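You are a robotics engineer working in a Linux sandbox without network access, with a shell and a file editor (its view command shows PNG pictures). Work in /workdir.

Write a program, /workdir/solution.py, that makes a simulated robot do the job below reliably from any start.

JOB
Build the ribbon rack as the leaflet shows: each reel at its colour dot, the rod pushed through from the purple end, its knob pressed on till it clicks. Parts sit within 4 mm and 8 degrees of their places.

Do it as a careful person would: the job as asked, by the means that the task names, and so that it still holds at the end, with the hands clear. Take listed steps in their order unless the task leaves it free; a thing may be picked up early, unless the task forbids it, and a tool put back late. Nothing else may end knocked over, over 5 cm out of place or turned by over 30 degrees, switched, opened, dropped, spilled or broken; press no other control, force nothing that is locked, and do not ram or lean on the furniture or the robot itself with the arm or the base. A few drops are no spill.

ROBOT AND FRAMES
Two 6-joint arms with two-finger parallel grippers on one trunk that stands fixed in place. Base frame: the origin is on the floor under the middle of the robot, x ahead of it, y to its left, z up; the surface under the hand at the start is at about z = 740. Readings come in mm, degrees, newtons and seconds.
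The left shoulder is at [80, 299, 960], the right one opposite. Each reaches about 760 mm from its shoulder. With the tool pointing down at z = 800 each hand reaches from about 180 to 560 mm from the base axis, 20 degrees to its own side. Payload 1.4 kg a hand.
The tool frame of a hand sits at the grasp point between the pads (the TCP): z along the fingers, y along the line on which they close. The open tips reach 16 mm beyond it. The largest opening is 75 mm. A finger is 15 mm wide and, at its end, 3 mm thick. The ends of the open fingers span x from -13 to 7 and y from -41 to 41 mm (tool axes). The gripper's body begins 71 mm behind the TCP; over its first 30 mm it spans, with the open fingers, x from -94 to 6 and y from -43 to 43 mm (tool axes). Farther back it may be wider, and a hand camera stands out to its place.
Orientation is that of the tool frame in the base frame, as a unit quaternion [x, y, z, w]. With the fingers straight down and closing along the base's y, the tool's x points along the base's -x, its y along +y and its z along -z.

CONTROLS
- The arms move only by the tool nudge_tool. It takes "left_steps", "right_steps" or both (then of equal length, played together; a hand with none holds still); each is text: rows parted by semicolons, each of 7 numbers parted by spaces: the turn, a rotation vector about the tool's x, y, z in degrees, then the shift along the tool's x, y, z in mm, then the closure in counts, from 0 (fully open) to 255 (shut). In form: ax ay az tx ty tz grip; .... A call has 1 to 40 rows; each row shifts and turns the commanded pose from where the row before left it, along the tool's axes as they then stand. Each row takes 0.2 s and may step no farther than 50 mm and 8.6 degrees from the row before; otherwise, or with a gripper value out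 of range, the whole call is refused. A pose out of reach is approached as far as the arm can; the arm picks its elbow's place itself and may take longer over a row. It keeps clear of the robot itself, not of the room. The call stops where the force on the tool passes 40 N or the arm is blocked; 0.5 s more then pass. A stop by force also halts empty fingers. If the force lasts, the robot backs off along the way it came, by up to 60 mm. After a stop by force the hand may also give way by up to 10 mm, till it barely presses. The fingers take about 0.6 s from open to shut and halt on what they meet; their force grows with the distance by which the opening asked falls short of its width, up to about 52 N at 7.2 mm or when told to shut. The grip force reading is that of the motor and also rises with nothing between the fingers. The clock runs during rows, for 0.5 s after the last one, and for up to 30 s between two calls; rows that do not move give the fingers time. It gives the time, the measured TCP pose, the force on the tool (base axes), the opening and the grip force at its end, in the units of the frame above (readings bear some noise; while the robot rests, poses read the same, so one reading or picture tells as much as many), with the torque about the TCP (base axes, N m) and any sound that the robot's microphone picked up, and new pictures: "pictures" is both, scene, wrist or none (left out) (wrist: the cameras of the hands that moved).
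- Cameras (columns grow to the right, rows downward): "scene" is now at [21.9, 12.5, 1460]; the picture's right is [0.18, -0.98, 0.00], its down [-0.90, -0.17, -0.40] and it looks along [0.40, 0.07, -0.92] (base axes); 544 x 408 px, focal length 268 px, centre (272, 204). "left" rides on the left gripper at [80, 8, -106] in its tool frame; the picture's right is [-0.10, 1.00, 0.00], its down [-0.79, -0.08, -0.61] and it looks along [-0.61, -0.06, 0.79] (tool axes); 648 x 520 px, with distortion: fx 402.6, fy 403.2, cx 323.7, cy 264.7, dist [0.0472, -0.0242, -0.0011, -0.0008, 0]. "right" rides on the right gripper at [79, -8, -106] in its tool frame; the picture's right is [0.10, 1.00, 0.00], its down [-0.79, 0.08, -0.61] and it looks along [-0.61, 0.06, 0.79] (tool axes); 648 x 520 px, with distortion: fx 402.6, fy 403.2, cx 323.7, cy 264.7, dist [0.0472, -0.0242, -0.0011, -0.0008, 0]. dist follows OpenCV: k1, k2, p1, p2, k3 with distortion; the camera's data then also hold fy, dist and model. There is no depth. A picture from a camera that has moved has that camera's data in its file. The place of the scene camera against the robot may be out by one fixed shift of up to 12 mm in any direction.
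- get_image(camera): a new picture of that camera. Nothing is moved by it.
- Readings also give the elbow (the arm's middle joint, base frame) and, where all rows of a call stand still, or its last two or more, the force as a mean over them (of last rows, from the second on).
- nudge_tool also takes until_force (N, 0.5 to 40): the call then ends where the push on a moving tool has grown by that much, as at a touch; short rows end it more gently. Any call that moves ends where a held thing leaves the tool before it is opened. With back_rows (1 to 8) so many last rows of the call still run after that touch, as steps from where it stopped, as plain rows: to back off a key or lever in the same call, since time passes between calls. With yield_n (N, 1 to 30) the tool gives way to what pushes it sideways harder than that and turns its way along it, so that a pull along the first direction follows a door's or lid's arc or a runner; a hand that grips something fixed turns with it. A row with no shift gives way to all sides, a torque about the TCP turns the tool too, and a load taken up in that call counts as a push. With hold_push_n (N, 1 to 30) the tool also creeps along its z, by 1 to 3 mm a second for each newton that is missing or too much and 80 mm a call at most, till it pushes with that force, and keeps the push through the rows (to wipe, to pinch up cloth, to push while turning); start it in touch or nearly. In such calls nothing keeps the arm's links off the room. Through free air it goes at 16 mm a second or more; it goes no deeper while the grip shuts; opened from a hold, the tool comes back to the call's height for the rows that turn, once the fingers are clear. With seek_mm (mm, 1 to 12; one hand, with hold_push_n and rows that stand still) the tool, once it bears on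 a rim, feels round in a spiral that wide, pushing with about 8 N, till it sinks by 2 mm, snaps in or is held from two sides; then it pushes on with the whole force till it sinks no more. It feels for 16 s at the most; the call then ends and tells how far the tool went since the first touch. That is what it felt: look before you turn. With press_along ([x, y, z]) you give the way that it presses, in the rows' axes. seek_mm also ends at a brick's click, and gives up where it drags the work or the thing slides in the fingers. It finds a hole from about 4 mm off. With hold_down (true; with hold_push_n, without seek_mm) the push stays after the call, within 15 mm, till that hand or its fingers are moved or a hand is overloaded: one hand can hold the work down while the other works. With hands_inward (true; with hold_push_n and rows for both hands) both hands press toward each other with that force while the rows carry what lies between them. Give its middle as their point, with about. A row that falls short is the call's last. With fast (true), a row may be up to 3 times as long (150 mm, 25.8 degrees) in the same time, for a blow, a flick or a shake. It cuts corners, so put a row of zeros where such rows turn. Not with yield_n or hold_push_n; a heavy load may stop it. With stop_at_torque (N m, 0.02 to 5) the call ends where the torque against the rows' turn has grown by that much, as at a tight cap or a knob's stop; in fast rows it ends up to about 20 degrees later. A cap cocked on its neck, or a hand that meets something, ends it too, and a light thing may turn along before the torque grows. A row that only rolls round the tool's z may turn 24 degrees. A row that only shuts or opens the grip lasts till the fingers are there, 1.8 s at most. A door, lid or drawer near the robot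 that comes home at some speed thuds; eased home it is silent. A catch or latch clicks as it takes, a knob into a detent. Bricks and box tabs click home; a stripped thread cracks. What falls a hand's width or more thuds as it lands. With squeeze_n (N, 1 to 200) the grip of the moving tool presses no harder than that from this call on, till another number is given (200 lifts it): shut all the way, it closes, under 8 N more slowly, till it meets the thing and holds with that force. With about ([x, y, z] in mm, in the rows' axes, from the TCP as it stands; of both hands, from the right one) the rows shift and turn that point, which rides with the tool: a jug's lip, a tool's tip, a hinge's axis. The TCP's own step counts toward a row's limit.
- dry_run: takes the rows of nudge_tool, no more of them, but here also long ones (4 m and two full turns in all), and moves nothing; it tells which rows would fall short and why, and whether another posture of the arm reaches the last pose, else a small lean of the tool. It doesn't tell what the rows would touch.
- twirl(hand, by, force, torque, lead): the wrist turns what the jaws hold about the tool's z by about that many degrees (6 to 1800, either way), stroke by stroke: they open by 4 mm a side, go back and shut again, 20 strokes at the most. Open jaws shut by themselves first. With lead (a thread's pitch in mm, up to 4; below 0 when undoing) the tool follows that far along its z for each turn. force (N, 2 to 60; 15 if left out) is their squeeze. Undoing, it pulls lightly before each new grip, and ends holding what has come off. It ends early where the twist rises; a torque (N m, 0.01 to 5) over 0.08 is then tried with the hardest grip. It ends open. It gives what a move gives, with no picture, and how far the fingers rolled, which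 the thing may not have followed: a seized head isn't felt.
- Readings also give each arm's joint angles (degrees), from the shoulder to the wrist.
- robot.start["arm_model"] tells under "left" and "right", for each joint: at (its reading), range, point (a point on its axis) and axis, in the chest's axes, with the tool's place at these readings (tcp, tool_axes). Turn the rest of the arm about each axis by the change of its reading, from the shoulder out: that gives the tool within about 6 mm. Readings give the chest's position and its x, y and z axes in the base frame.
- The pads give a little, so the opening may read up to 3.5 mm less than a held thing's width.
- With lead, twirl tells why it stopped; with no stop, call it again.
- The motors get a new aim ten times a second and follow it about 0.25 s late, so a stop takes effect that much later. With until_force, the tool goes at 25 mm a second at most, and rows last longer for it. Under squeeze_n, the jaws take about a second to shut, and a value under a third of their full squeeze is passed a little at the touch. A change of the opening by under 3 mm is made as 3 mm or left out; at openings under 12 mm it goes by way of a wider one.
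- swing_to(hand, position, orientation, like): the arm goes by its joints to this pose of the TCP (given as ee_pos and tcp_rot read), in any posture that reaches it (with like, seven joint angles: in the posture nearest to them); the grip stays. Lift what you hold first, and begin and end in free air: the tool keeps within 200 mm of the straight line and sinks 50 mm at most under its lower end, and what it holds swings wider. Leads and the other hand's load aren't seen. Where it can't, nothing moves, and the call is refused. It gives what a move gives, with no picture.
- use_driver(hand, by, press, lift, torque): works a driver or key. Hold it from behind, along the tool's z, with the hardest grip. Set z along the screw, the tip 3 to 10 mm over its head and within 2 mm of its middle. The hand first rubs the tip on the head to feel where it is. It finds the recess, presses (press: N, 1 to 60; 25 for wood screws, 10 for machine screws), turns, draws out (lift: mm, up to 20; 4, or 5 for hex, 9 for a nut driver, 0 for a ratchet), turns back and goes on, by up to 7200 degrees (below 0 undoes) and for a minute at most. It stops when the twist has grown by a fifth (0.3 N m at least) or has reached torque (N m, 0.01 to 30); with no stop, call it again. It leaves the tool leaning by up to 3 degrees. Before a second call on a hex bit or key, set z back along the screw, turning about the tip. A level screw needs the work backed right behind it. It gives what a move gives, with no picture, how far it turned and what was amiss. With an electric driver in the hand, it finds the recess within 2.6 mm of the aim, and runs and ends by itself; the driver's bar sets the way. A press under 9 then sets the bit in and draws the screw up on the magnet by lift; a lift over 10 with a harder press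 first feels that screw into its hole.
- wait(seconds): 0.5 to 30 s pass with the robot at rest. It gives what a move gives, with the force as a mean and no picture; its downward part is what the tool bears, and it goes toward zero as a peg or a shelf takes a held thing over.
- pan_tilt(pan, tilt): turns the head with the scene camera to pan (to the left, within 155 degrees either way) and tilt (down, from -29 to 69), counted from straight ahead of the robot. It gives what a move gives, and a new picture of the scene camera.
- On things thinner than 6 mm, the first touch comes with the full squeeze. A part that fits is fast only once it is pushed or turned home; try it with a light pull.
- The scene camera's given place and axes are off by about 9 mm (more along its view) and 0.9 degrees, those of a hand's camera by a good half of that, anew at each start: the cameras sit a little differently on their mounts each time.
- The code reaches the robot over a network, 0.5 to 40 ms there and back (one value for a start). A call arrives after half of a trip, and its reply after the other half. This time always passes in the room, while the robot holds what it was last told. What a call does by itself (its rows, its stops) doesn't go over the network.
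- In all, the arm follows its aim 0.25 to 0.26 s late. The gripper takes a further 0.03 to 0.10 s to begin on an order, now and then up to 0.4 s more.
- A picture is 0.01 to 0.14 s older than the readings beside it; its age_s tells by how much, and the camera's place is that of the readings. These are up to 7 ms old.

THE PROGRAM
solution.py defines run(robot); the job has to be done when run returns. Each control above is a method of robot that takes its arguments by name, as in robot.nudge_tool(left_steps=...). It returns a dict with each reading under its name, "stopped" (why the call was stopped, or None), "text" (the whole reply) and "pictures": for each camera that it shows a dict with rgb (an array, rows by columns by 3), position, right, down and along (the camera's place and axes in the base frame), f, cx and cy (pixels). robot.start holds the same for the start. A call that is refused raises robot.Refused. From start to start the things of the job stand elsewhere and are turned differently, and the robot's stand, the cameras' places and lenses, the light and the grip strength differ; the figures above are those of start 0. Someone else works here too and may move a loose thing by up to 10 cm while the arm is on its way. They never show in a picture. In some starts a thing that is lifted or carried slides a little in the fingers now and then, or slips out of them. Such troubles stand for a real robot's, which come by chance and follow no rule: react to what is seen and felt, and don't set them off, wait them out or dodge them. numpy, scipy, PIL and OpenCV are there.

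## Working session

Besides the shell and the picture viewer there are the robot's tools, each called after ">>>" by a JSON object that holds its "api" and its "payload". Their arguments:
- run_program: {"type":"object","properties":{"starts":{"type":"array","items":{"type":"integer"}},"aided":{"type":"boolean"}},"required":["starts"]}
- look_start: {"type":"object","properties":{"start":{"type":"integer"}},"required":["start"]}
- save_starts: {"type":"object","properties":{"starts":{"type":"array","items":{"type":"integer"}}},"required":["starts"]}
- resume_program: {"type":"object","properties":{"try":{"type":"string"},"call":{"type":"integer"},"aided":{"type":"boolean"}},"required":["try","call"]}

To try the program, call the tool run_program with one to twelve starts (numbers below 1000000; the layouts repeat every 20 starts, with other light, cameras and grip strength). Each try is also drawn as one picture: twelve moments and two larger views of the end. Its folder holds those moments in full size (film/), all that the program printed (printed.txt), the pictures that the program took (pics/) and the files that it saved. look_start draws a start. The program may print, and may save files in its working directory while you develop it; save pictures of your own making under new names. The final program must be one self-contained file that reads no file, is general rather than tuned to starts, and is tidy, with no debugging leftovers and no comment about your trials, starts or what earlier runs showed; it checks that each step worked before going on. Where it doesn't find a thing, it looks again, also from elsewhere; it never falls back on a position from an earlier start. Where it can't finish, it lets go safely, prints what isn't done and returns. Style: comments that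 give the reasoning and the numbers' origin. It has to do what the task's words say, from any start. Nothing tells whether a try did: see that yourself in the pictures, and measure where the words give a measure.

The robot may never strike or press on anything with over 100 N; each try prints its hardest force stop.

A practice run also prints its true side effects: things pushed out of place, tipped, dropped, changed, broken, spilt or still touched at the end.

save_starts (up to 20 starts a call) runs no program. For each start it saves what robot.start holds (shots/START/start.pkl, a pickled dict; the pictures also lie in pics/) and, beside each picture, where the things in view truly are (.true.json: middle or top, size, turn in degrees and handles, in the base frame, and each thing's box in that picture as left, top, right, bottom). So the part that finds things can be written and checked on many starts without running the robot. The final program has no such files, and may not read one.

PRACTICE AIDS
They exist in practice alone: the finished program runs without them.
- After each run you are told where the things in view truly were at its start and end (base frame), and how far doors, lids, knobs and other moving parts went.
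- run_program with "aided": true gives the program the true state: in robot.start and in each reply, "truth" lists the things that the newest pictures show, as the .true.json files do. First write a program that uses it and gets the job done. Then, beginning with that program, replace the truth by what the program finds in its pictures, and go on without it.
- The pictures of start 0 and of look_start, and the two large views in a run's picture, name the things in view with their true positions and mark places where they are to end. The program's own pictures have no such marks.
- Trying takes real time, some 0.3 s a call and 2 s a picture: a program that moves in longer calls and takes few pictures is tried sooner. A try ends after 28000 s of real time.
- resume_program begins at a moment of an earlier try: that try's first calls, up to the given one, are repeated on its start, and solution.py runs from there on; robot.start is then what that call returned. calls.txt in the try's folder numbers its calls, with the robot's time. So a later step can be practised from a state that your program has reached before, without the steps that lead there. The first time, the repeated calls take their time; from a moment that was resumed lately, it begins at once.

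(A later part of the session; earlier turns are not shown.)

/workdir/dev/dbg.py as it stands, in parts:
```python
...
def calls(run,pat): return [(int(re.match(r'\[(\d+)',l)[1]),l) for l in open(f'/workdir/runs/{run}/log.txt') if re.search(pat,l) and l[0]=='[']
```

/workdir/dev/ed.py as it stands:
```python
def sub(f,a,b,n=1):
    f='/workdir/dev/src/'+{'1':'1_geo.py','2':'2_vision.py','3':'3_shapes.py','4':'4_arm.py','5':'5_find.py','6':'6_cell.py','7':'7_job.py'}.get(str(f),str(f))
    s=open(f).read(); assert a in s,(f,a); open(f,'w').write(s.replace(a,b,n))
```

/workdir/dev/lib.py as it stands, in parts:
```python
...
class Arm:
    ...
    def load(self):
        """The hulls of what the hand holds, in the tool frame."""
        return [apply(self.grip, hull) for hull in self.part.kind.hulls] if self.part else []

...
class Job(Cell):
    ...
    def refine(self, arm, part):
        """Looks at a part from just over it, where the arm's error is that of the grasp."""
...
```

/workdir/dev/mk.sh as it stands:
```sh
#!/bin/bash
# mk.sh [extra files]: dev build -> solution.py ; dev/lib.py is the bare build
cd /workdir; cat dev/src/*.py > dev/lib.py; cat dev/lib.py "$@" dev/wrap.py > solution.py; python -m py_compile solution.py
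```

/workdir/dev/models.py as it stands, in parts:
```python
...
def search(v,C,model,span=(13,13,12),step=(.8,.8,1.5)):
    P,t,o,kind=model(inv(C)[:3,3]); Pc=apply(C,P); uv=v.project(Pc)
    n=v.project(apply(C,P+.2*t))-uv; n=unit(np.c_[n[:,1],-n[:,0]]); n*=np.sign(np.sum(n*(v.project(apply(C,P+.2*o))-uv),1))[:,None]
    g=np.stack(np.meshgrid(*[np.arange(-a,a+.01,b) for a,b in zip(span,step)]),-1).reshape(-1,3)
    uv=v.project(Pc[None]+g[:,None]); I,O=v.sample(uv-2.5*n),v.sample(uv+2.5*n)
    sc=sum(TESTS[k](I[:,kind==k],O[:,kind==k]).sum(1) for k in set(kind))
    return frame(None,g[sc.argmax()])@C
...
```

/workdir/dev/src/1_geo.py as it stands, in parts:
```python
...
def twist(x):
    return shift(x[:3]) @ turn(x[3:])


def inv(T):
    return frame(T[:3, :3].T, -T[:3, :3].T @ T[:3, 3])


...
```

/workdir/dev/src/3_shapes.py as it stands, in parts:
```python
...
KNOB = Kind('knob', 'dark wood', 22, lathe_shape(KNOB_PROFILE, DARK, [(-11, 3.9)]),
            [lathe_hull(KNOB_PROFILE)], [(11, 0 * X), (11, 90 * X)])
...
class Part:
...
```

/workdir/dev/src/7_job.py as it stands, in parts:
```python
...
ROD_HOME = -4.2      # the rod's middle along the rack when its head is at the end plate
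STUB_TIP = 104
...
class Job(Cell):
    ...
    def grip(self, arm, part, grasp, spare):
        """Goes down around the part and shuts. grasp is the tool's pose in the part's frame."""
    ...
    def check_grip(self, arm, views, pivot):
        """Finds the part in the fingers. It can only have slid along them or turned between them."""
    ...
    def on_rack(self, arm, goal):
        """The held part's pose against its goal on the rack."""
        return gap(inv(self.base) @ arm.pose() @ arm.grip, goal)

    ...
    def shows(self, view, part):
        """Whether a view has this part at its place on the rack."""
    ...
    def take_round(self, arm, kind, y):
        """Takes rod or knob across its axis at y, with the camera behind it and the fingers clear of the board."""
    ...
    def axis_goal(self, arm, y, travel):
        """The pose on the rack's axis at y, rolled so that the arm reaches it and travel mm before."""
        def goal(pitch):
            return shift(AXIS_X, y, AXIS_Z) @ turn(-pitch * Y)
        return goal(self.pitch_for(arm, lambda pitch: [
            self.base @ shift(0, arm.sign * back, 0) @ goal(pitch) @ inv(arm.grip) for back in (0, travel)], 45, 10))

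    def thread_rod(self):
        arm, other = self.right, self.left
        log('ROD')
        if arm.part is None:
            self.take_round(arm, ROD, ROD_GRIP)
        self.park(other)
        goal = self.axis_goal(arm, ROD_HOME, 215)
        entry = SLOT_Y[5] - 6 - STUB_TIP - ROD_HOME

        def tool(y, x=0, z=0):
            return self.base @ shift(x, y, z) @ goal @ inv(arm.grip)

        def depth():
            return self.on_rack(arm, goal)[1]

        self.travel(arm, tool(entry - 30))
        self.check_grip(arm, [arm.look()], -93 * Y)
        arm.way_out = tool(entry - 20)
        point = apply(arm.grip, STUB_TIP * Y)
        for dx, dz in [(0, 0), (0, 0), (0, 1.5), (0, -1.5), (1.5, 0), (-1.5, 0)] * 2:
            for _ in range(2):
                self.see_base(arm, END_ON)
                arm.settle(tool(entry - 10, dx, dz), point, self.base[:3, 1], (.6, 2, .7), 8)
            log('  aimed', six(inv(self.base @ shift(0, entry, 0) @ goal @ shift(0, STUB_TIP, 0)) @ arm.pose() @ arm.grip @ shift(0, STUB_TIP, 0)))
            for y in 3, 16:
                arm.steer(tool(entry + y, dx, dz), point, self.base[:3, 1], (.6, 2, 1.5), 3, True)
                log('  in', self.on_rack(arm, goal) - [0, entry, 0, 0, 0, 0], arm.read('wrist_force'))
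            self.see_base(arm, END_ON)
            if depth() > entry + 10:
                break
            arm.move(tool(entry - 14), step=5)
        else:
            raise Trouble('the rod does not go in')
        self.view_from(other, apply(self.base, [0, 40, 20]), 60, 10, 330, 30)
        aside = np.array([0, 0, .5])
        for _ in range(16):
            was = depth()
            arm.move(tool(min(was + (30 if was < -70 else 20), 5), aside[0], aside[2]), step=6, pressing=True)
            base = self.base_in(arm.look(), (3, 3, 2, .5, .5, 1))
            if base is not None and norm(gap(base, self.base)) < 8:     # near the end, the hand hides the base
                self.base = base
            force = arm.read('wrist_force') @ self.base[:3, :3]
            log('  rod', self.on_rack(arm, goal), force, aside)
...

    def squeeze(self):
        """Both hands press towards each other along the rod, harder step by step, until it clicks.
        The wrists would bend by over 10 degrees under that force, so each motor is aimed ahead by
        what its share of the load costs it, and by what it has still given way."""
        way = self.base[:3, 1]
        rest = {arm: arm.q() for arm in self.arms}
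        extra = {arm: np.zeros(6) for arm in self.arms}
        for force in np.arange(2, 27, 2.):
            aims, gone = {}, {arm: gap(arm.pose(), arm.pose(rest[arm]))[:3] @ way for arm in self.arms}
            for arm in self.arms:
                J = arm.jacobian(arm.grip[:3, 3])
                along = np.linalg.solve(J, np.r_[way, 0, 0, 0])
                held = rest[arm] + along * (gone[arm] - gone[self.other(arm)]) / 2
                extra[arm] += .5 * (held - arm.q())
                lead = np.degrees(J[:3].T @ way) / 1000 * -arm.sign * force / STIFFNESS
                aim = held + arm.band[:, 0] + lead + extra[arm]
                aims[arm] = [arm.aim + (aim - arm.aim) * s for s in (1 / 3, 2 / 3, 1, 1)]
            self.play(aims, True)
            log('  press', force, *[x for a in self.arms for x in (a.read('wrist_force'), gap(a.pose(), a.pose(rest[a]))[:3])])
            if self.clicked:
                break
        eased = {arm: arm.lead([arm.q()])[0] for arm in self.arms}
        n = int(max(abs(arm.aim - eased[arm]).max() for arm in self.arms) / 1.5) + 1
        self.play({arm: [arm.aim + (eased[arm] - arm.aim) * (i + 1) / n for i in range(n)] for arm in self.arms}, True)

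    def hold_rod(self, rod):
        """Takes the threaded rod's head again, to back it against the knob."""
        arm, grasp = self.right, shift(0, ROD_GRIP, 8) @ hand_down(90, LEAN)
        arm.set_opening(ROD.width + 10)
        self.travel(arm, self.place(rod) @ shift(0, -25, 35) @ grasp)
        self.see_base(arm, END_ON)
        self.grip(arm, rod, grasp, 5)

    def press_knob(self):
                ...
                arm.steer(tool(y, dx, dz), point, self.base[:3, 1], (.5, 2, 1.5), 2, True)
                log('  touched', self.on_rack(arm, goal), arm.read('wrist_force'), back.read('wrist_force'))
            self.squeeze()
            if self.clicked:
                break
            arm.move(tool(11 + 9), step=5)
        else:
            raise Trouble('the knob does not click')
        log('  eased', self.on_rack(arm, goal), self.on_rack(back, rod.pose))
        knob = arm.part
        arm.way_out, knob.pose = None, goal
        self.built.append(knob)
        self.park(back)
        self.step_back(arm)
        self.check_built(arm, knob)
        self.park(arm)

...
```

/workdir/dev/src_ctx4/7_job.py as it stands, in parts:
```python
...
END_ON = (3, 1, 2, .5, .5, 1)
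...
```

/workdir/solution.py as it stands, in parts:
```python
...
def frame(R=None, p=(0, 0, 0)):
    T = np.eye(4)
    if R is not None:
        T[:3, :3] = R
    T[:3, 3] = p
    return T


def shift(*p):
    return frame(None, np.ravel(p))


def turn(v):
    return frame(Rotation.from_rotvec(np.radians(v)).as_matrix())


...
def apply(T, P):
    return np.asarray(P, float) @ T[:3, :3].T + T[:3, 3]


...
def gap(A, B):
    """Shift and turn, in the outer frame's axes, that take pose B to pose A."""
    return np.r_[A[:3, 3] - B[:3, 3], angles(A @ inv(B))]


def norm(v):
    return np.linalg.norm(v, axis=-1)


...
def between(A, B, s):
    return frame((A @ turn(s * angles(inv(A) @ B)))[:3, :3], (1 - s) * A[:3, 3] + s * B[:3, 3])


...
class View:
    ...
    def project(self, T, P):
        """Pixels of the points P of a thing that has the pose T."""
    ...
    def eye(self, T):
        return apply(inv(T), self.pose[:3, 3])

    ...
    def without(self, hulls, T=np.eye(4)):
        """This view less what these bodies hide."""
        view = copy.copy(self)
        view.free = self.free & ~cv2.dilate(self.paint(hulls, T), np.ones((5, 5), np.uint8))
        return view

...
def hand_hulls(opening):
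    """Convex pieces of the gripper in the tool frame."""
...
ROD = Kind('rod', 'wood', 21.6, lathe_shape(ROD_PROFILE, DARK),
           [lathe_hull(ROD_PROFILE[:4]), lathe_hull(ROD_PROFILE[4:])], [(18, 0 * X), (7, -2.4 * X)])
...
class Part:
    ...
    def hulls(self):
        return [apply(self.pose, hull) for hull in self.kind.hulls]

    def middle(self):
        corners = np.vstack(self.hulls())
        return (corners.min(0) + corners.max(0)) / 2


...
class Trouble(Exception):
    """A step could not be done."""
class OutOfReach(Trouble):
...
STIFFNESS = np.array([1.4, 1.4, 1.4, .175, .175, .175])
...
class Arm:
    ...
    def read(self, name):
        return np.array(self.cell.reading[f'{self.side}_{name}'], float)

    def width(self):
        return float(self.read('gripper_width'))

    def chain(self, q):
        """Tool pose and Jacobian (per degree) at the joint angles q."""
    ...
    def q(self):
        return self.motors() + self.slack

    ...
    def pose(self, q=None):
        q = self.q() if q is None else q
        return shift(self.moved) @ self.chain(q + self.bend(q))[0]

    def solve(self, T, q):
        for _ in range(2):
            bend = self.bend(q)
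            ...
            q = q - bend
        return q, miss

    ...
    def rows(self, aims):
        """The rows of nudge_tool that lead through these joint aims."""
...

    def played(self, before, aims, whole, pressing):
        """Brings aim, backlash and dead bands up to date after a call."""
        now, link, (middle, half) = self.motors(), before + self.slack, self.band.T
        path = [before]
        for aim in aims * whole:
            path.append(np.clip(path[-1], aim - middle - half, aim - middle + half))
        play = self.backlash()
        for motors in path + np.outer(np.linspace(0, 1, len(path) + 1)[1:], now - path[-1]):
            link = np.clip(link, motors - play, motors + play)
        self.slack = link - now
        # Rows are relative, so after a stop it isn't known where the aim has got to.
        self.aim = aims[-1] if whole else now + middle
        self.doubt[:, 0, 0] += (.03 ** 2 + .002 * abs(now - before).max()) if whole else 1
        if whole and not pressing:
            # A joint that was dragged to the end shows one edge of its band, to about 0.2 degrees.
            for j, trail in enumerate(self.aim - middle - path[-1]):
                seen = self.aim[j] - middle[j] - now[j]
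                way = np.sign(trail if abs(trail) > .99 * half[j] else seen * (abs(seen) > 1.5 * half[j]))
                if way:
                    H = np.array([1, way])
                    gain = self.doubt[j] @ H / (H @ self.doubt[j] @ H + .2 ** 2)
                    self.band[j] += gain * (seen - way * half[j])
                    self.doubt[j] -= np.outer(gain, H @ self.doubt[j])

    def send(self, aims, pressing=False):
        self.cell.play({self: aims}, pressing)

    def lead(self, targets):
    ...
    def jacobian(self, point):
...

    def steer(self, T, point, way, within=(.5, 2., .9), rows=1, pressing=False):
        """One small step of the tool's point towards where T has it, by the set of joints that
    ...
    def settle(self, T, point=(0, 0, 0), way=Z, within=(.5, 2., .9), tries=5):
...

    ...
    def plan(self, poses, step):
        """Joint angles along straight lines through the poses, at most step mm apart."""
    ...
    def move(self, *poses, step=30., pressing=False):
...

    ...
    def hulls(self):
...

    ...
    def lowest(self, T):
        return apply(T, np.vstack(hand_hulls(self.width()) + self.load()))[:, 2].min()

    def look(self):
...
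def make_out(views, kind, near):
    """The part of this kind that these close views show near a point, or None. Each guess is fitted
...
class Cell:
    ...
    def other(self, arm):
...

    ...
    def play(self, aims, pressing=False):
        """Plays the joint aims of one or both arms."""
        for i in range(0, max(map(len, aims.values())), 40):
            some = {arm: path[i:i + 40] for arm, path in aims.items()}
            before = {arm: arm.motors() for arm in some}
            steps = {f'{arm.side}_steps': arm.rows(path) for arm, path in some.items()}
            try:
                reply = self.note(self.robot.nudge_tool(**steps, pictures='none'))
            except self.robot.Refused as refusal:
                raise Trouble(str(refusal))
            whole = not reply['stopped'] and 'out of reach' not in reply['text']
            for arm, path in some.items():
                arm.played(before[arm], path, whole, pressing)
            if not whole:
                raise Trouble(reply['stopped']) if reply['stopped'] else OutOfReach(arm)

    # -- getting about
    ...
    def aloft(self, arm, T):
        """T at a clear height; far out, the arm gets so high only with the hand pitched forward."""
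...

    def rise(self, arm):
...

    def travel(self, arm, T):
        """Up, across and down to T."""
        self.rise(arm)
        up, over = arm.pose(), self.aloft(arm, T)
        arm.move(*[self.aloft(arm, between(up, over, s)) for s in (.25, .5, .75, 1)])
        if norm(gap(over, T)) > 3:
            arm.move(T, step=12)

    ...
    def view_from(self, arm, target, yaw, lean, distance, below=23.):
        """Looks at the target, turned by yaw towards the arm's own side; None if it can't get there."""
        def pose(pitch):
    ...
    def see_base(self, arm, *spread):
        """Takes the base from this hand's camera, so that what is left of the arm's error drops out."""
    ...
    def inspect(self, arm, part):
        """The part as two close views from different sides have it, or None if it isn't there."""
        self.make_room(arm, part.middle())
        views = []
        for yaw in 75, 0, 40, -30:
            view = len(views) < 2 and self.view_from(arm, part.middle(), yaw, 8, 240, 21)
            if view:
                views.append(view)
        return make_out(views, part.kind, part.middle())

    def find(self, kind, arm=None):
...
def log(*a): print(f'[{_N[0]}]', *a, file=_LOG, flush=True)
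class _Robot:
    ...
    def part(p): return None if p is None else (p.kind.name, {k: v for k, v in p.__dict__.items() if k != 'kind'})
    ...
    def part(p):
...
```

View /workdir/pics/a.png

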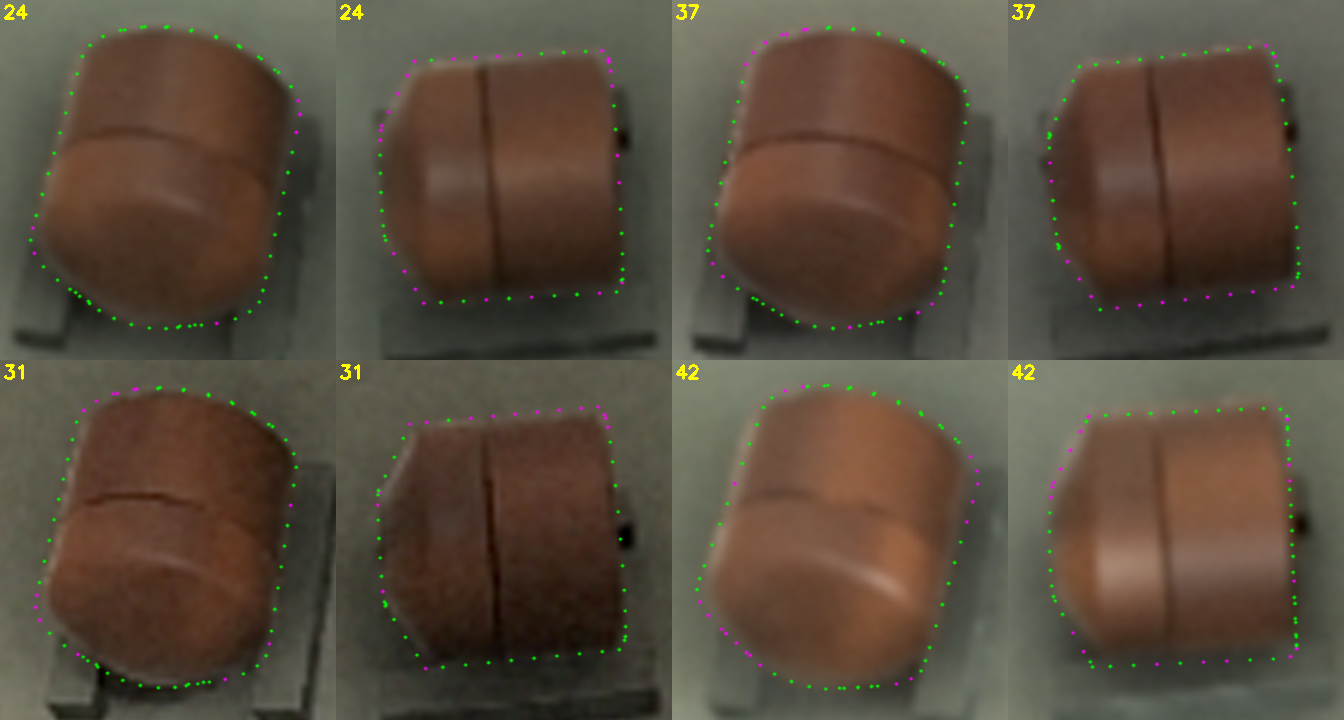

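```bash
cd /workdir; cp dev/src_ctx5/3_shapes.py dev/src/3_shapes.py; python - <<'P'
import sys; sys.path.insert(0,'dev')
from ed import sub
sub(3,"KNOB_PROFILE = [(-11, 10.2), (-10.4, 11), (7.6, 11), (11, 5.2)]","# The knob's glossy rim takes on the colour behind it, so it looks 0.4 mm smaller than it is.\nKNOB_PROFILE = [(-10.8, 10), (-10.2, 10.6), (7, 10.6), (10.8, 5.1)]")
P
dev/mk.sh; dev/py <<'P'
ims=[]
import glob,os
for run in sorted(os.path.basename(d) for d in glob.glob('runs/02[0-2]_*')):
    try: cs=calls(run,'refine knob')
    except Exception: continue
    if not cs: continue
    V=load(run)
    for n,l in cs[:1]:
        v=V[n]
        old=v.marks[-1][2]
        d=np.array([float(x) for x in re.search(r'knob \[(.*?)\]',l)[1].split()])
        prior=old@inv(twist(d))
        class A:
            def look(s): return v
        p=Part(KNOB,prior); LOG.clear()
        try: Job.refine(None,A(),p)
        except Trouble as e: print(e)
        print(run,d[:3],'->',LOG[-1][2:])
for run in sorted(os.path.basename(d) for d in glob.glob('runs/02[1-2]_*')):
  for kind in 'rod','end plate','divider','\w+ reel':
    ds=[[float(x) for x in re.search(r'\[([^\[]*?)\] (\d+) ([\d.]+)',l)[1].split()] for n,l in calls(run,'refine '+kind)]
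    if ds and kind=='rod': print(run,kind,np.array(ds)[0], calls(run,'refine rod')[0][1][-9:-1])
P
```

```text
020_start23 [ 4.13 -1.57 -0.35] -> (array([ 4.01,  2.39,  1.33, -0.  , -0.  ,  0.1 ]), 36, 0.86)
020_start26 [-1.36 -1.08 -3.36] -> (array([-1.16,  2.76, -1.06, -0.  , -0.  , -0.56]), 41, 0.95)
020_start36 [-1.31 -1.07 -4.69] -> (array([-1.06,  3.34, -1.79,  0.  ,  0.  , -0.22]), 42, 0.98)
021_start24 [-1.02 -3.58 -1.8 ] -> (array([-0.75,  0.59,  0.75,  0.  ,  0.  ,  1.24]), 43, 1.0)
021_start37 [-1.49 -3.25 -0.7 ] -> (array([-1.19,  1.27,  2.03, -0.  ,  0.  ,  0.87]), 40, 0.93)
022_start31 [-0.31  1.67 -4.16] -> (array([-0.36,  0.58, -5.82,  0.01, -0.  , -0.14]), 37, 0.86)
022_start42 [-2.15  1.24 -1.92] -> (array([-2.38,  0.6 , -3.52,  0.01,  0.  ,  2.57]), 34, 0.79)
022_start43 [ 2.62 -2.83 -0.94] -> (array([ 2.66,  2.07,  1.58, -0.  ,  0.  , -0.18]), 44, 0.98)
022_start44 [ 0.13 -2.82 -4.01] -> (array([ 0.3 ,  0.05, -2.15,  0.  , -0.  , -0.74]), 41, 0.95)
022_start45 [ 0.53 -3.35 -4.17] -> (array([ 0.81,  1.12, -1.61,  0.  , -0.  ,  0.03]), 42, 0.98)
022_start52 [-0.84 -1.19 -3.68] -> (array([-0.92,  0.55, -3.14,  0.01, -0.  ,  0.17]), 41, 0.95)
021_start24 rod [-2.03  1.85  0.33 -0.1  -0.   -0.17] 127 0.99
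021_start37 rod [-0.59 -0.66 -2.53  0.06  0.   -0.55] 111 0.84
022_start31 rod [ 1.68  0.49 -2.87  0.02  0.   -0.56] 113 0.86
022_start42 rod [ 3.09 -2.32 -5.1   0.07  0.   -0.53] 112 0.85
022_start43 rod [ 1.76  0.15 -2.58  0.09  0.   -0.4 ] 120 0.91
022_start44 rod [ 1.46  0.05 -2.77 -0.   -0.   -0.24] 122 0.94
022_start45 rod [ 1.16 -0.45 -2.82  0.02 -0.   -0.29] 118 0.91
022_start52 rod [ 2.26 -1.92 -5.62  0.1   0.   -0.37] 113 0.86/tmp/_p.py:22: SyntaxWarning: invalid escape sequence '\w'
  for kind in 'rod','end plate','divider','\w+ reel':
```

```bash
cd /workdir; python - <<'P'
import sys; sys.path.insert(0,'dev')
from ed import sub
# --- arm: densify, aim after falling short, camera clearance
sub(4,'''    def played(self, before, aims, whole, pressing):
        """Brings aim, backlash and dead bands up to date after a call."""''','''    def played(self, before, aims, whole, pressing):
        """Brings aim, backlash and dead bands up to date after a call; whole tells if all rows ran."""''')
sub(4,'''    def send(self, aims, pressing=False):
        self.cell.play({self: aims}, pressing)
''','''    def in_steps(self, aims):
        """These aims, with more between them where a row would pass its 50 mm or 8.6 degrees."""
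        out = []
        for last, aim in zip([self.aim] + aims, aims):
            step = gap(self.chain(aim)[0], self.chain(last)[0])
            n = int(max(norm(step[:3]) / 45, norm(step[3:]) / 8)) + 1
            out += [last + (aim - last) * (i + 1) / n for i in range(n)]
        return out

    def send(self, aims, pressing=False):
        self.cell.play({self: self.in_steps(aims)}, pressing)
''')
sub(4,'''        return apply(T, np.vstack(hand_hulls(self.width()) + self.load()))[:, 2].min()
''','''        """The lowest point of fingers, load and camera, whose housing reaches 30 mm from its lens."""
        camera = (T @ self.mount)[2, 3] - 30
        return min(camera, apply(T, np.vstack(hand_hulls(self.width()) + self.load()))[:, 2].min())
''')
sub(6,'''            whole = not reply['stopped'] and 'out of reach' not in reply['text']
            for arm, path in some.items():
                arm.played(before[arm], path, whole, pressing)
            if not whole:
                raise Trouble(reply['stopped']) if reply['stopped'] else OutOfReach(arm)
''','''            short = re.search(r'out of reach.*?row (\\d+)', reply['text'])
            for arm, path in some.items():
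                last_run = ([arm.aim] + path)[int(short[1]) - 1] if short else None
                arm.played(before[arm], path, not (reply['stopped'] or short), pressing)
                if short and pressing and not reply['stopped']:     # unlike a stop, that leaves the push on
                    arm.aim = last_run
            if reply['stopped'] or short:
                raise Trouble(reply['stopped']) if reply['stopped'] else OutOfReach(arm)

    def allows(self, aims):
        """Whether the robot would play these aims; it keeps its arms off itself and each other."""
        steps = {f'{arm.side}_steps': arm.rows(path[::-1 - len(path) // 40][::-1]) for arm, path in aims.items()}
        return 'short' not in self.robot.dry_run(**steps)['text']
''')
sub(6,'''        """Up, across and down to T."""
        self.rise(arm)
        up, over = arm.pose(), self.aloft(arm, T)
        arm.move(*[self.aloft(arm, between(up, over, s)) for s in (.25, .5, .75, 1)])
        if norm(gap(over, T)) > 3:
''','''        """Up, across and down to T. Close to the robot, the way has to bow forward round the shoulder."""
        self.rise(arm)
        up, over = arm.pose(), self.aloft(arm, T)
        for bow in 0, 40, 90:
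            way = [self.aloft(arm, shift(4 * s * (1 - s) * bow * X) @ between(up, over, s)) for s in (.25, .5, .75, 1)]
            if self.allows({arm: arm.lead(arm.plan(way, 30))}):
                break
        else:
            raise OutOfReach(arm)
        arm.move(*way)
        if norm(gap(over, T)) > 3:
''')
sub(6,'''        views = []
        for yaw in 75, 0, 40, -30:
            view = len(views) < 2 and self.view_from(arm, part.middle(), yaw, 8, 240, 21)
            if view:
                views.append(view)
        return make_out(views, part.kind, part.middle())
''','''        rack = [apply(self.base, hull) for built in self.built for hull in built.hulls()]
        clear, hidden = [], []
        for yaw in 75, 0, 40, -30:
            view = len(clear) < 2 and self.view_from(arm, part.middle(), yaw, 8, 330 if part.kind is ROD else 240, 21)
            if view:
                shown = view.without(rack).shows(view.project(np.eye(4), np.vstack(part.hulls())))
                (clear if shown.mean() > .9 else hidden).append(view)
        return make_out(clear or hidden, part.kind, part.middle())
''')
# --- knob
s=open('dev/src/7_job.py').read()
a=s.index('    def squeeze(self):'); b=s.index('    def hold_rod(')
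s=s[:a]+'''    def squeeze(self, goal, doubt):
        """Both hands press towards each other along the rod, harder step by step, until it clicks.
        The wrists would bend by over 10 degrees under that force, so each motor is aimed ahead by
        what its share of the load costs it, and by what it has still given way."""
        way, knob_arm = self.base[:3, 1], self.left
        rest = {arm: arm.q() for arm in self.arms}
        extra = {arm: np.zeros(6) for arm in self.arms}
        for force in range(2, 26, 2):
            aims, gone = {}, {arm: gap(arm.pose(), arm.pose(rest[arm]))[:3] @ way for arm in self.arms}
            for arm in self.arms:
                J = arm.jacobian(arm.grip[:3, 3])
                along = np.linalg.solve(J, np.r_[way, 0, 0, 0])
                held = rest[arm] + along * (gone[arm] - gone[self.other(arm)]) / 2
                extra[arm] += .5 * (held - arm.q())
                lead = np.degrees(J[:3].T @ way) / 1000 * -arm.sign * force / STIFFNESS
                aim = held + arm.band[:, 0] + lead + extra[arm]
                aims[arm] = [arm.aim + (aim - arm.aim) * s for s in (1 / 3, 2 / 3, 1, 1)]
            if force > 14 and not self.allows(aims):      # so far ahead, the two hands' aims would meet
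                break
            self.play(aims, True)
            apart = self.on_rack(knob_arm, goal)[1] - self.rod_off_home()
            log('  press', force, round(apart, 1), *[x for a in self.arms for x in (a.read('wrist_force'), gap(a.pose(), a.pose(rest[a])))])
            if self.clicked:
                break
            if force == 4:
                # By now the hands read 5 mm past home if the rod's end has found the hole, and
                # 7 mm short of it if it bears on the rim, where a harder push would skid off.
                if apart > 1 + doubt:
                    break
                knob = knob_arm.pose(rest[knob_arm]) @ knob_arm.grip
                straight = shift(knob[:3, 3]) @ turn(np.degrees(np.cross(knob[:3, 1], way))) @ frame(knob[:3, :3])
                rest[knob_arm] = knob_arm.solve(straight @ inv(knob_arm.grip), rest[knob_arm])[0]
        eased = {arm: arm.lead([arm.q()])[0] for arm in self.arms}
        n = int(max(abs(arm.aim - eased[arm]).max() for arm in self.arms) / 1.5) + 1
        self.play({arm: [arm.aim + (eased[arm] - arm.aim) * (i + 1) / n for i in range(n)] for arm in self.arms}, True)

    def rod_off_home(self):
        """The held rod may give way along its holes, and the knob's goal with it."""
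        arm = self.right
        return (inv(self.base) @ arm.pose() @ arm.grip)[1, 3] - ROD_HOME if arm.part else 0

'''+s[b:]
a=s.index('        if arm.part is None:\n            self.take_round(arm, KNOB'); b=s.index("        log('  eased'")
s=s[:a]+'''        if arm.part is None:
            self.take_round(arm, KNOB, 3)
        goal = self.axis_goal(arm, ROD_HOME + STUB_TIP, 45)

        def tool(y, x=0, z=0):
            return self.base @ shift(x, y + self.rod_off_home(), z - .5) @ goal @ inv(arm.grip)

        self.travel(arm, max(tool(45, -75), tool(45, 75), key=arm.room))    # dark wood shows best against the mat
        self.check_grip(arm, [arm.look()], np.zeros(3))
        self.travel(arm, tool(40))
        if back.part is None:
            self.hold_rod(rod)
        self.see_base(arm, END_ON)
        point = apply(arm.grip, -11 * Y)
        arm.way_out, self.clicked = tool(25), False
        # The hole takes the rod's end from 2 mm off; after two tries in the middle they go round it.
        for n, (dx, dz) in enumerate([(0, 0), (0, 0), (0, 2.5), (0, -2.5), (2, 1.2), (-2, -1.2), (-2, 1.2), (2, -1.2)]):
            arm.move(tool(11 + 8, dx, dz), step=5)
            for _ in range(2):
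                self.see_base(arm, END_ON)
                arm.settle(tool(11 + 6, dx, dz), point, self.base[:3, 1], (.5, 2, .9), 8)
            log('  aimed', self.on_rack(arm, goal), self.on_rack(back, rod.pose))
            for y in 9, 3:
                arm.steer(tool(y, dx, dz), point, self.base[:3, 1], (.5, 2, 1.), 2, True)
                log('  touched', self.on_rack(arm, goal), arm.read('wrist_force'), back.read('wrist_force'))
            self.squeeze(goal, n / 2)
            if self.clicked:
                break
            arm.move(shift(8 * self.base[:3, 1]) @ arm.pose(), step=4)
        else:
            raise Trouble('the knob does not click')
'''+s[b:]
open('dev/src/7_job.py','w').write(s)
P
python -c "
p=list(range(45)); print(p[::-1-len(p)//40][::-1], len(list(range(39))[::-1-39//40]))"; dev/mk.sh; python -m pyflakes solution.py 2>/dev/null | head
```

```text
[0, 2, 4, 6, 8, 10, 12, 14, 16, 18, 20, 22, 24, 26, 28, 30, 32, 34, 36, 38, 40, 42, 44] 39
```

>>> {"api": "run_program", "payload": {"starts": [60,69,66,62,71,72,63,77], "aided": true}}

```text
start 60: the program ran to its end; ended at 890 s after 739 calls; force stops 0; side effects: none; picture: runs/024_start60/film.png
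truly, at the start (base frame, mm): rack divider middle [228.0, -170.0, 777.0], turned -90.0 degrees; end plate middle [228.0, -220.0, 777.0], turned -90.0 degrees; rack divider middle [228.0, -270.0, 777.0], turned -90.0 degrees; rack divider middle [328.0, -170.0, 777.0], turned -90.0 degrees; rack divider middle [328.0, -220.0, 777.0], turned -90.0 degrees; end plate middle [328.0, -270.0, 777.0], turned -90.0 degrees; ribbon reel middle [238.0, 265.0, 776.0], turned 179.0 degrees; ribbon reel middle [343.0, 265.0, 776.0], turned 178.0 degrees; ribbon reel middle [238.0, 315.0, 776.0], turned 179.0 degrees; ribbon reel middle [343.0, 315.0, 776.0], turned 178.0 degrees; ribbon reel middle [238.0, 215.0, 776.0], turned 178.0 degrees; rack rod middle [443.0, 7.0, 766.0], turned 0.0 degrees; end knob middle [443.0, 193.0, 759.0], turned -93.0 degrees; ribbon project board middle [323.0, 20.0, 753.0], turned -90.0 degrees; rack base middle [309.0, 35.0, 761.0], turned -90.0 degrees; leaflet middle [614.0, 42.0, 873.0], turned -92.0 degrees
truly, at the end (base frame, mm): rack divider middle [313.0, 82.0, 780.0], turned -90.0 degrees; end plate middle [313.0, 117.0, 780.0], turned -90.0 degrees; rack divider middle [313.0, 51.0, 780.0], turned -90.0 degrees; rack divider middle [312.0, -10.0, 780.0], turned -90.0 degrees; rack divider middle [312.0, 21.0, 780.0], turned -90.0 degrees; end plate middle [313.0, -44.0, 780.0], turned -90.0 degrees; ribbon reel middle [313.0, 98.0, 794.0], turned 180.0 degrees; ribbon reel middle [313.0, 65.0, 794.0], turned 180.0 degrees; ribbon reel middle [313.0, 36.0, 794.0], turned 180.0 degrees; ribbon reel middle [313.0, 6.0, 794.0], turned 180.0 degrees; ribbon reel middle [313.0, -24.0, 794.0], turned 180.0 degrees; rack rod middle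 [313.0, 31.0, 793.0], turned 0.0 degrees; end knob middle [313.0, 136.0, 793.0], turned 180.0 degrees; rack base middle [309.0, 36.0, 761.0], turned -90.0 degrees; ribbon project board middle [323.0, 20.0, 753.0], turned -90.0 degrees
The rack is built.

start 69: the program ran to its end; ended at 1006 s after 807 calls; force stops 0; side effects: none; picture: runs/024_start69/film.png
truly, at the start (base frame, mm): rack divider middle [228.0, -120.0, 777.0], turned -90.0 degrees; end plate middle [228.0, -170.0, 777.0], turned -90.0 degrees; rack divider middle [228.0, -220.0, 777.0], turned -90.0 degrees; rack divider middle [328.0, -120.0, 777.0], turned -90.0 degrees; rack divider middle [328.0, -170.0, 777.0], turned -90.0 degrees; end plate middle [328.0, -220.0, 777.0], turned -90.0 degrees; ribbon reel middle [238.0, 315.0, 776.0], turned 179.0 degrees; ribbon reel middle [343.0, 315.0, 776.0], turned 178.0 degrees; ribbon reel middle [238.0, 365.0, 776.0], turned 179.0 degrees; ribbon reel middle [343.0, 365.0, 776.0], turned 178.0 degrees; ribbon reel middle [238.0, 265.0, 776.0], turned 178.0 degrees; rack rod middle [443.0, 57.0, 766.0], turned 0.0 degrees; end knob middle [443.0, 243.0, 759.0], turned -93.0 degrees; ribbon project board middle [323.0, 70.0, 753.0], turned -90.0 degrees; rack base middle [309.0, 85.0, 761.0], turned -90.0 degrees; leaflet middle [660.0, 109.0, 873.0], turned -86.0 degrees
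truly, at the end (base frame, mm): rack divider middle [312.0, 108.0, 780.0], turned -89.0 degrees; end plate middle [311.0, 174.0, 780.0], turned -89.0 degrees; rack divider middle [312.0, 139.0, 780.0], turned -89.0 degrees; rack divider middle [314.0, 47.0, 780.0], turned -89.0 degrees; rack divider middle [313.0, 77.0, 780.0], turned -89.0 degrees; end plate middle [314.0, 13.0, 780.0], turned -89.0 degrees; ribbon reel middle [311.0, 155.0, 794.0], turned -179.0 degrees; ribbon reel middle [312.0, 122.0, 794.0], turned -179.0 degrees; ribbon reel middle [312.0, 91.0, 794.0], turned -179.0 degrees; ribbon reel middle [313.0, 61.0, 794.0], turned -179.0 degrees; ribbon reel middle [314.0, 33.0, 794.0], turned -179.0 degrees; rack rod middle [313.0, 87.0, 793.0], turned 1.0 degrees; end knob middle [311.0, 191.0, 793.0], turned -180.0 degrees; rack base middle [308.0, 93.0, 761.0], turned -89.0 degrees; ribbon project board middle [323.0, 70.0, 753.0], turned -90.0 degrees
The rack is built.

start 66: the program ran to its end; ended at 1019 s after 842 calls; force stops 0; side effects: none; picture: runs/024_start66/film.png
truly, at the start (base frame, mm): rack divider middle [228.0, -120.0, 777.0], turned -90.0 degrees; end plate middle [228.0, -170.0, 777.0], turned -90.0 degrees; rack divider middle [228.0, -220.0, 777.0], turned -90.0 degrees; rack divider middle [328.0, -120.0, 777.0], turned -90.0 degrees; rack divider middle [328.0, -170.0, 777.0], turned -90.0 degrees; end plate middle [328.0, -220.0, 777.0], turned -90.0 degrees; ribbon reel middle [238.0, 315.0, 776.0], turned 179.0 degrees; ribbon reel middle [343.0, 315.0, 776.0], turned 178.0 degrees; ribbon reel middle [238.0, 365.0, 776.0], turned 179.0 degrees; ribbon reel middle [343.0, 365.0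, 776.0], turned 178.0 degrees; ribbon reel middle [238.0, 265.0, 776.0], turned 178.0 degrees; rack rod middle [443.0, 57.0, 766.0], turned 0.0 degrees; end knob middle [443.0, 243.0, 759.0], turned -93.0 degrees; rack base middle [309.0, 85.0, 761.0], turned -90.0 degrees; ribbon project board middle [323.0, 70.0, 753.0], turned -90.0 degrees; leaflet middle [653.0, 84.0, 873.0], turned -79.0 degrees
truly, at the end (base frame, mm): rack divider middle [312.0, 132.0, 780.0], turned -90.0 degrees; end plate middle [312.0, 167.0, 780.0], turned -90.0 degrees; rack divider middle [313.0, 101.0, 780.0], turned -90.0 degrees; rack divider middle [313.0, 40.0, 780.0], turned -90.0 degrees; rack divider middle [313.0, 71.0, 780.0], turned -90.0 degrees; end plate middle [313.0, 6.0, 780.0], turned -90.0 degrees; ribbon reel middle [312.0, 149.0, 794.0], turned -180.0 degrees; ribbon reel middle [312.0, 117.0, 794.0], turned -180.0 degrees; ribbon reel middle [312.0, 85.0, 794.0], turned -180.0 degrees; ribbon reel middle [312.0, 54.0, 794.0], turned -180.0 degrees; ribbon reel middle [313.0, 26.0, 794.0], turned -180.0 degrees; rack rod middle [313.0, 81.0, 793.0], turned 0.0 degrees; end knob middle [312.0, 185.0, 793.0], turned 178.0 degrees; rack base middle [308.0, 86.0, 761.0], turned -90.0 degrees; ribbon project board middle [323.0, 70.0, 753.0], turned -90.0 degrees
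The rack is built.

start 62: the program ran to its end; ended at 1206 s after 947 calls; force stops 0; side effects: none; picture: runs/024_start62/film.png
truly, at the start (base frame, mm): rack divider middle [428.0, -120.0, 777.0], turned -90.0 degrees; end plate middle [428.0, -170.0, 777.0], turned -90.0 degrees; rack divider middle [428.0, -220.0, 777.0], turned -90.0 degrees; rack divider middle [528.0, -120.0, 777.0], turned -90.0 degrees; rack divider middle [528.0, -170.0, 777.0], turned -90.0 degrees; end plate middle [528.0, -220.0, 777.0], turned -90.0 degrees; ribbon reel middle [438.0, 315.0, 776.0], turned 179.0 degrees; ribbon reel middle [543.0, 315.0, 776.0], turned 178.0 degrees; ribbon reel middle [438.0, 365.0, 776.0], turned 179.0 degrees; ribbon reel middle [438.0, 265.0, 776.0], turned 178.0 degrees; rack rod middle [643.0, 57.0, 766.0], turned 0.0 degrees; end knob middle [643.0, 243.0, 759.0], turned -93.0 degrees; rack base middle [509.0, 85.0, 761.0], turned -90.0 degrees; ribbon project board middle [523.0, 70.0, 753.0], turned -90.0 degrees
truly, at the end (base frame, mm): rack divider middle [513.0, 104.0, 780.0], turned -90.0 degrees; end plate middle [513.0, 169.0, 780.0], turned -90.0 degrees; rack divider middle [513.0, 135.0, 780.0], turned -90.0 degrees; rack divider middle [513.0, 73.0, 780.0], turned -90.0 degrees; rack divider middle [513.0, 42.0, 780.0], turned -90.0 degrees; end plate middle [512.0, 8.0, 780.0], turned -90.0 degrees; ribbon reel middle [513.0, 151.0, 794.0], turned 0.0 degrees; ribbon reel middle [513.0, 119.0, 794.0], turned 180.0 degrees; ribbon reel middle [513.0, 89.0, 794.0], turned 0.0 degrees; ribbon reel middle [513.0, 59.0, 794.0], turned 0.0 degrees; ribbon reel middle [512.0, 28.0, 794.0],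 turned 0.0 degrees; rack rod middle [513.0, 83.0, 793.0], turned 0.0 degrees; end knob middle [513.0, 188.0, 793.0], turned 0.0 degrees; rack base middle [509.0, 88.0, 761.0], turned -90.0 degrees
The rack is built.

start 71: the program ran to its end; ended at 1119 s after 884 calls; force stops 0; side effects: none; picture: runs/024_start71/film.png
truly, at the start (base frame, mm): rack divider middle [428.0, -170.0, 777.0], turned -90.0 degrees; end plate middle [428.0, -220.0, 777.0], turned -90.0 degrees; rack divider middle [428.0, -270.0, 777.0], turned -90.0 degrees; rack divider middle [528.0, -170.0, 777.0], turned -90.0 degrees; rack divider middle [528.0, -220.0, 777.0], turned -90.0 degrees; end plate middle [528.0, -270.0, 777.0], turned -90.0 degrees; ribbon reel middle [438.0, 265.0, 776.0], turned 179.0 degrees; ribbon reel middle [543.0, 265.0, 776.0], turned 178.0 degrees; ribbon reel middle [438.0, 315.0, 776.0], turned 179.0 degrees; ribbon reel middle [543.0, 315.0, 776.0], turned 178.0 degrees; ribbon reel middle [438.0, 215.0, 776.0], turned 178.0 degrees; rack rod middle [643.0, 7.0, 766.0], turned 0.0 degrees; end knob middle [643.0, 193.0, 759.0], turned -93.0 degrees; rack base middle [509.0, 35.0, 761.0], turned -90.0 degrees; ribbon project board middle [523.0, 20.0, 753.0], turned -90.0 degrees
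truly, at the end (base frame, mm): rack divider middle [513.0, 84.0, 780.0], turned -89.0 degrees; end plate middle [513.0, 118.0, 780.0], turned -89.0 degrees; rack divider middle [514.0, 53.0, 780.0], turned -89.0 degrees; rack divider middle [514.0, -9.0, 780.0], turned -89.0 degrees; rack divider middle [514.0, 22.0, 780.0], turned -89.0 degrees; end plate middle [514.0, -43.0, 780.0], turned -89.0 degrees; ribbon reel middle [513.0, 99.0, 794.0], turned 1.0 degrees; ribbon reel middle [513.0, 70.0, 794.0], turned 1.0 degrees; ribbon reel middle [513.0, 39.0, 794.0], turned 1.0 degrees; ribbon reel middle [514.0, 8.0, 794.0], turned 1.0 degrees; ribbon reel middle [514.0, -23.0, 794.0], turned 1.0 degrees; rack rod middle [514.0, 31.0, 793.0], turned 1.0 degrees; end knob middle [513.0, 135.0, 793.0], turned 1.0 degrees
The rack is built.

start 72: the program ran to its end; ended at 1033 s after 823 calls; force stops 0; side effects: none; picture: runs/024_start72/film.png
truly, at the start (base frame, mm): rack divider middle [428.0, -120.0, 777.0], turned -90.0 degrees; end plate middle [428.0, -170.0, 777.0], turned -90.0 degrees; rack divider middle [428.0, -220.0, 777.0], turned -90.0 degrees; rack divider middle [528.0, -120.0, 777.0], turned -90.0 degrees; rack divider middle [528.0, -170.0, 777.0], turned -90.0 degrees; end plate middle [528.0, -220.0, 777.0], turned -90.0 degrees; ribbon reel middle [438.0, 315.0, 776.0], turned 179.0 degrees; ribbon reel middle [543.0, 315.0, 776.0], turned 178.0 degrees; ribbon reel middle [438.0, 365.0, 776.0], turned 179.0 degrees; ribbon reel middle [543.0, 365.0, 776.0], turned 178.0 degrees; ribbon reel middle [438.0, 265.0, 776.0], turned 178.0 degrees; rack rod middle [643.0, 57.0, 766.0], turned 0.0 degrees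; end knob middle [643.0, 243.0, 759.0], turned -93.0 degrees
truly, at the end (base frame, mm): rack divider middle [513.0, 132.0, 780.0], turned -90.0 degrees; end plate middle [512.0, 166.0, 780.0], turned -89.0 degrees; rack divider middle [513.0, 101.0, 780.0], turned -90.0 degrees; rack divider middle [513.0, 70.0, 780.0], turned -90.0 degrees; rack divider middle [513.0, 39.0, 780.0], turned -90.0 degrees; end plate middle [513.0, 5.0, 780.0], turned -90.0 degrees; ribbon reel middle [513.0, 148.0, 794.0], turned 0.0 degrees; ribbon reel middle [513.0, 115.0, 794.0], turned 0.0 degrees; ribbon reel middle [512.0, 84.0, 794.0], turned 0.0 degrees; ribbon reel middle [512.0, 54.0, 794.0], turned 0.0 degrees; ribbon reel middle [512.0, 25.0, 794.0], turned 0.0 degrees; rack rod middle [513.0, 80.0, 793.0], turned 0.0 degrees; end knob middle [512.0, 184.0, 793.0], turned 0.0 degrees; rack base middle [508.0, 86.0, 761.0], turned -90.0 degrees
The rack is built.

start 63: the program ran to its end; ended at 1098 s after 910 calls; force stops 0; side effects: none; picture: runs/024_start63/film.png
truly, at the start (base frame, mm): rack divider middle [378.0, -170.0, 777.0], turned -90.0 degrees; end plate middle [378.0, -220.0, 777.0], turned -90.0 degrees; rack divider middle [378.0, -270.0, 777.0], turned -90.0 degrees; rack divider middle [478.0, -170.0, 777.0], turned -90.0 degrees; rack divider middle [478.0, -220.0, 777.0], turned -90.0 degrees; end plate middle [478.0, -270.0, 777.0], turned -90.0 degrees; ribbon reel middle [388.0, 265.0, 776.0], turned 179.0 degrees; ribbon reel middle [493.0, 265.0, 776.0], turned 178.0 degrees; ribbon reel middle [388.0, 315.0, 776.0], turned 179.0 degrees; ribbon reel middle [493.0, 315.0, 776.0], turned 178.0 degrees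; ribbon reel middle [388.0, 215.0, 776.0], turned 178.0 degrees; rack rod middle [593.0, 7.0, 766.0], turned 0.0 degrees; end knob middle [593.0, 193.0, 759.0], turned -93.0 degrees; rack base middle [459.0, 35.0, 761.0], turned -90.0 degrees; ribbon project board middle [473.0, 20.0, 753.0], turned -90.0 degrees
truly, at the end (base frame, mm): rack divider middle [463.0, 89.0, 780.0], turned -90.0 degrees; end plate middle [463.0, 123.0, 780.0], turned -90.0 degrees; rack divider middle [464.0, 58.0, 780.0], turned -90.0 degrees; rack divider middle [464.0, -4.0, 780.0], turned -90.0 degrees; rack divider middle [464.0, 27.0, 780.0], turned -89.0 degrees; end plate middle [464.0, -38.0, 780.0], turned -90.0 degrees; ribbon reel middle [463.0, 104.0, 794.0], turned -180.0 degrees; ribbon reel middle [463.0, 74.0, 794.0], turned -180.0 degrees; ribbon reel middle [463.0, 43.0, 794.0], turned -180.0 degrees; ribbon reel middle [463.0, 10.0, 794.0], turned 0.0 degrees; ribbon reel middle [463.0, -18.0, 794.0], turned 0.0 degrees; rack rod middle [464.0, 36.0, 793.0], turned 0.0 degrees; end knob middle [463.0, 140.0, 793.0], turned 0.0 degrees; rack base middle [459.0, 42.0, 761.0], turned -90.0 degrees
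The rack is built.

start 77: the program ran to its end; ended at 1142 s after 935 calls; force stops 0; side effects: none; picture: runs/024_start77/film.png
truly, at the start (base frame, mm): rack divider middle [278.0, -120.0, 777.0], turned -90.0 degrees; end plate middle [278.0, -170.0, 777.0], turned -90.0 degrees; rack divider middle [278.0, -220.0, 777.0], turned -90.0 degrees; rack divider middle [378.0, -120.0, 777.0], turned -90.0 degrees; rack divider middle [378.0, -170.0, 777.0], turned -90.0 degrees; end plate middle [378.0, -220.0, 777.0], turned -90.0 degrees; ribbon reel middle [288.0, 315.0, 776.0], turned 179.0 degrees; ribbon reel middle [393.0, 315.0, 776.0], turned 178.0 degrees; ribbon reel middle [288.0, 365.0, 776.0], turned 179.0 degrees; ribbon reel middle [393.0, 365.0, 776.0], turned 178.0 degrees; ribbon reel middle [288.0, 265.0, 776.0], turned 178.0 degrees; rack rod middle [493.0, 57.0, 766.0], turned 0.0 degrees; end knob middle [493.0, 243.0, 759.0], turned -93.0 degrees; rack base middle [359.0, 85.0, 761.0], turned -90.0 degrees; ribbon project board middle [373.0, 70.0, 753.0], turned -90.0 degrees; leaflet middle [702.0, 44.0, 873.0], turned -99.0 degrees
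truly, at the end (base frame, mm): rack divider middle [367.0, 127.0, 780.0], turned -92.0 degrees; end plate middle [369.0, 191.0, 780.0], turned -92.0 degrees; rack divider middle [368.0, 158.0, 780.0], turned -92.0 degrees; rack divider middle [364.0, 65.0, 780.0], turned -92.0 degrees; rack divider middle [365.0, 96.0, 780.0], turned -92.0 degrees; end plate middle [363.0, 30.0, 780.0], turned -92.0 degrees; ribbon reel middle [368.0, 172.0, 794.0], turned 178.0 degrees; ribbon reel middle [367.0, 144.0, 794.0], turned -2.0 degrees; ribbon reel middle [366.0, 111.0, 794.0], turned -2.0 degrees; ribbon reel middle [364.0, 79.0, 794.0], turned 178.0 degrees; ribbon reel middle [363.0, 51.0, 794.0], turned 178.0 degrees; rack rod middle [366.0, 104.0, 793.0], turned -2.0 degrees; end knob middle [370.0, 208.0, 793.0], turned 178.0 degrees; rack base middle [362.0, 111.0, 761.0], turned -92.0 degrees; ribbon project board middle [373.0, 70.0, 753.0], turned -90.0 degrees
The rack is built.
```

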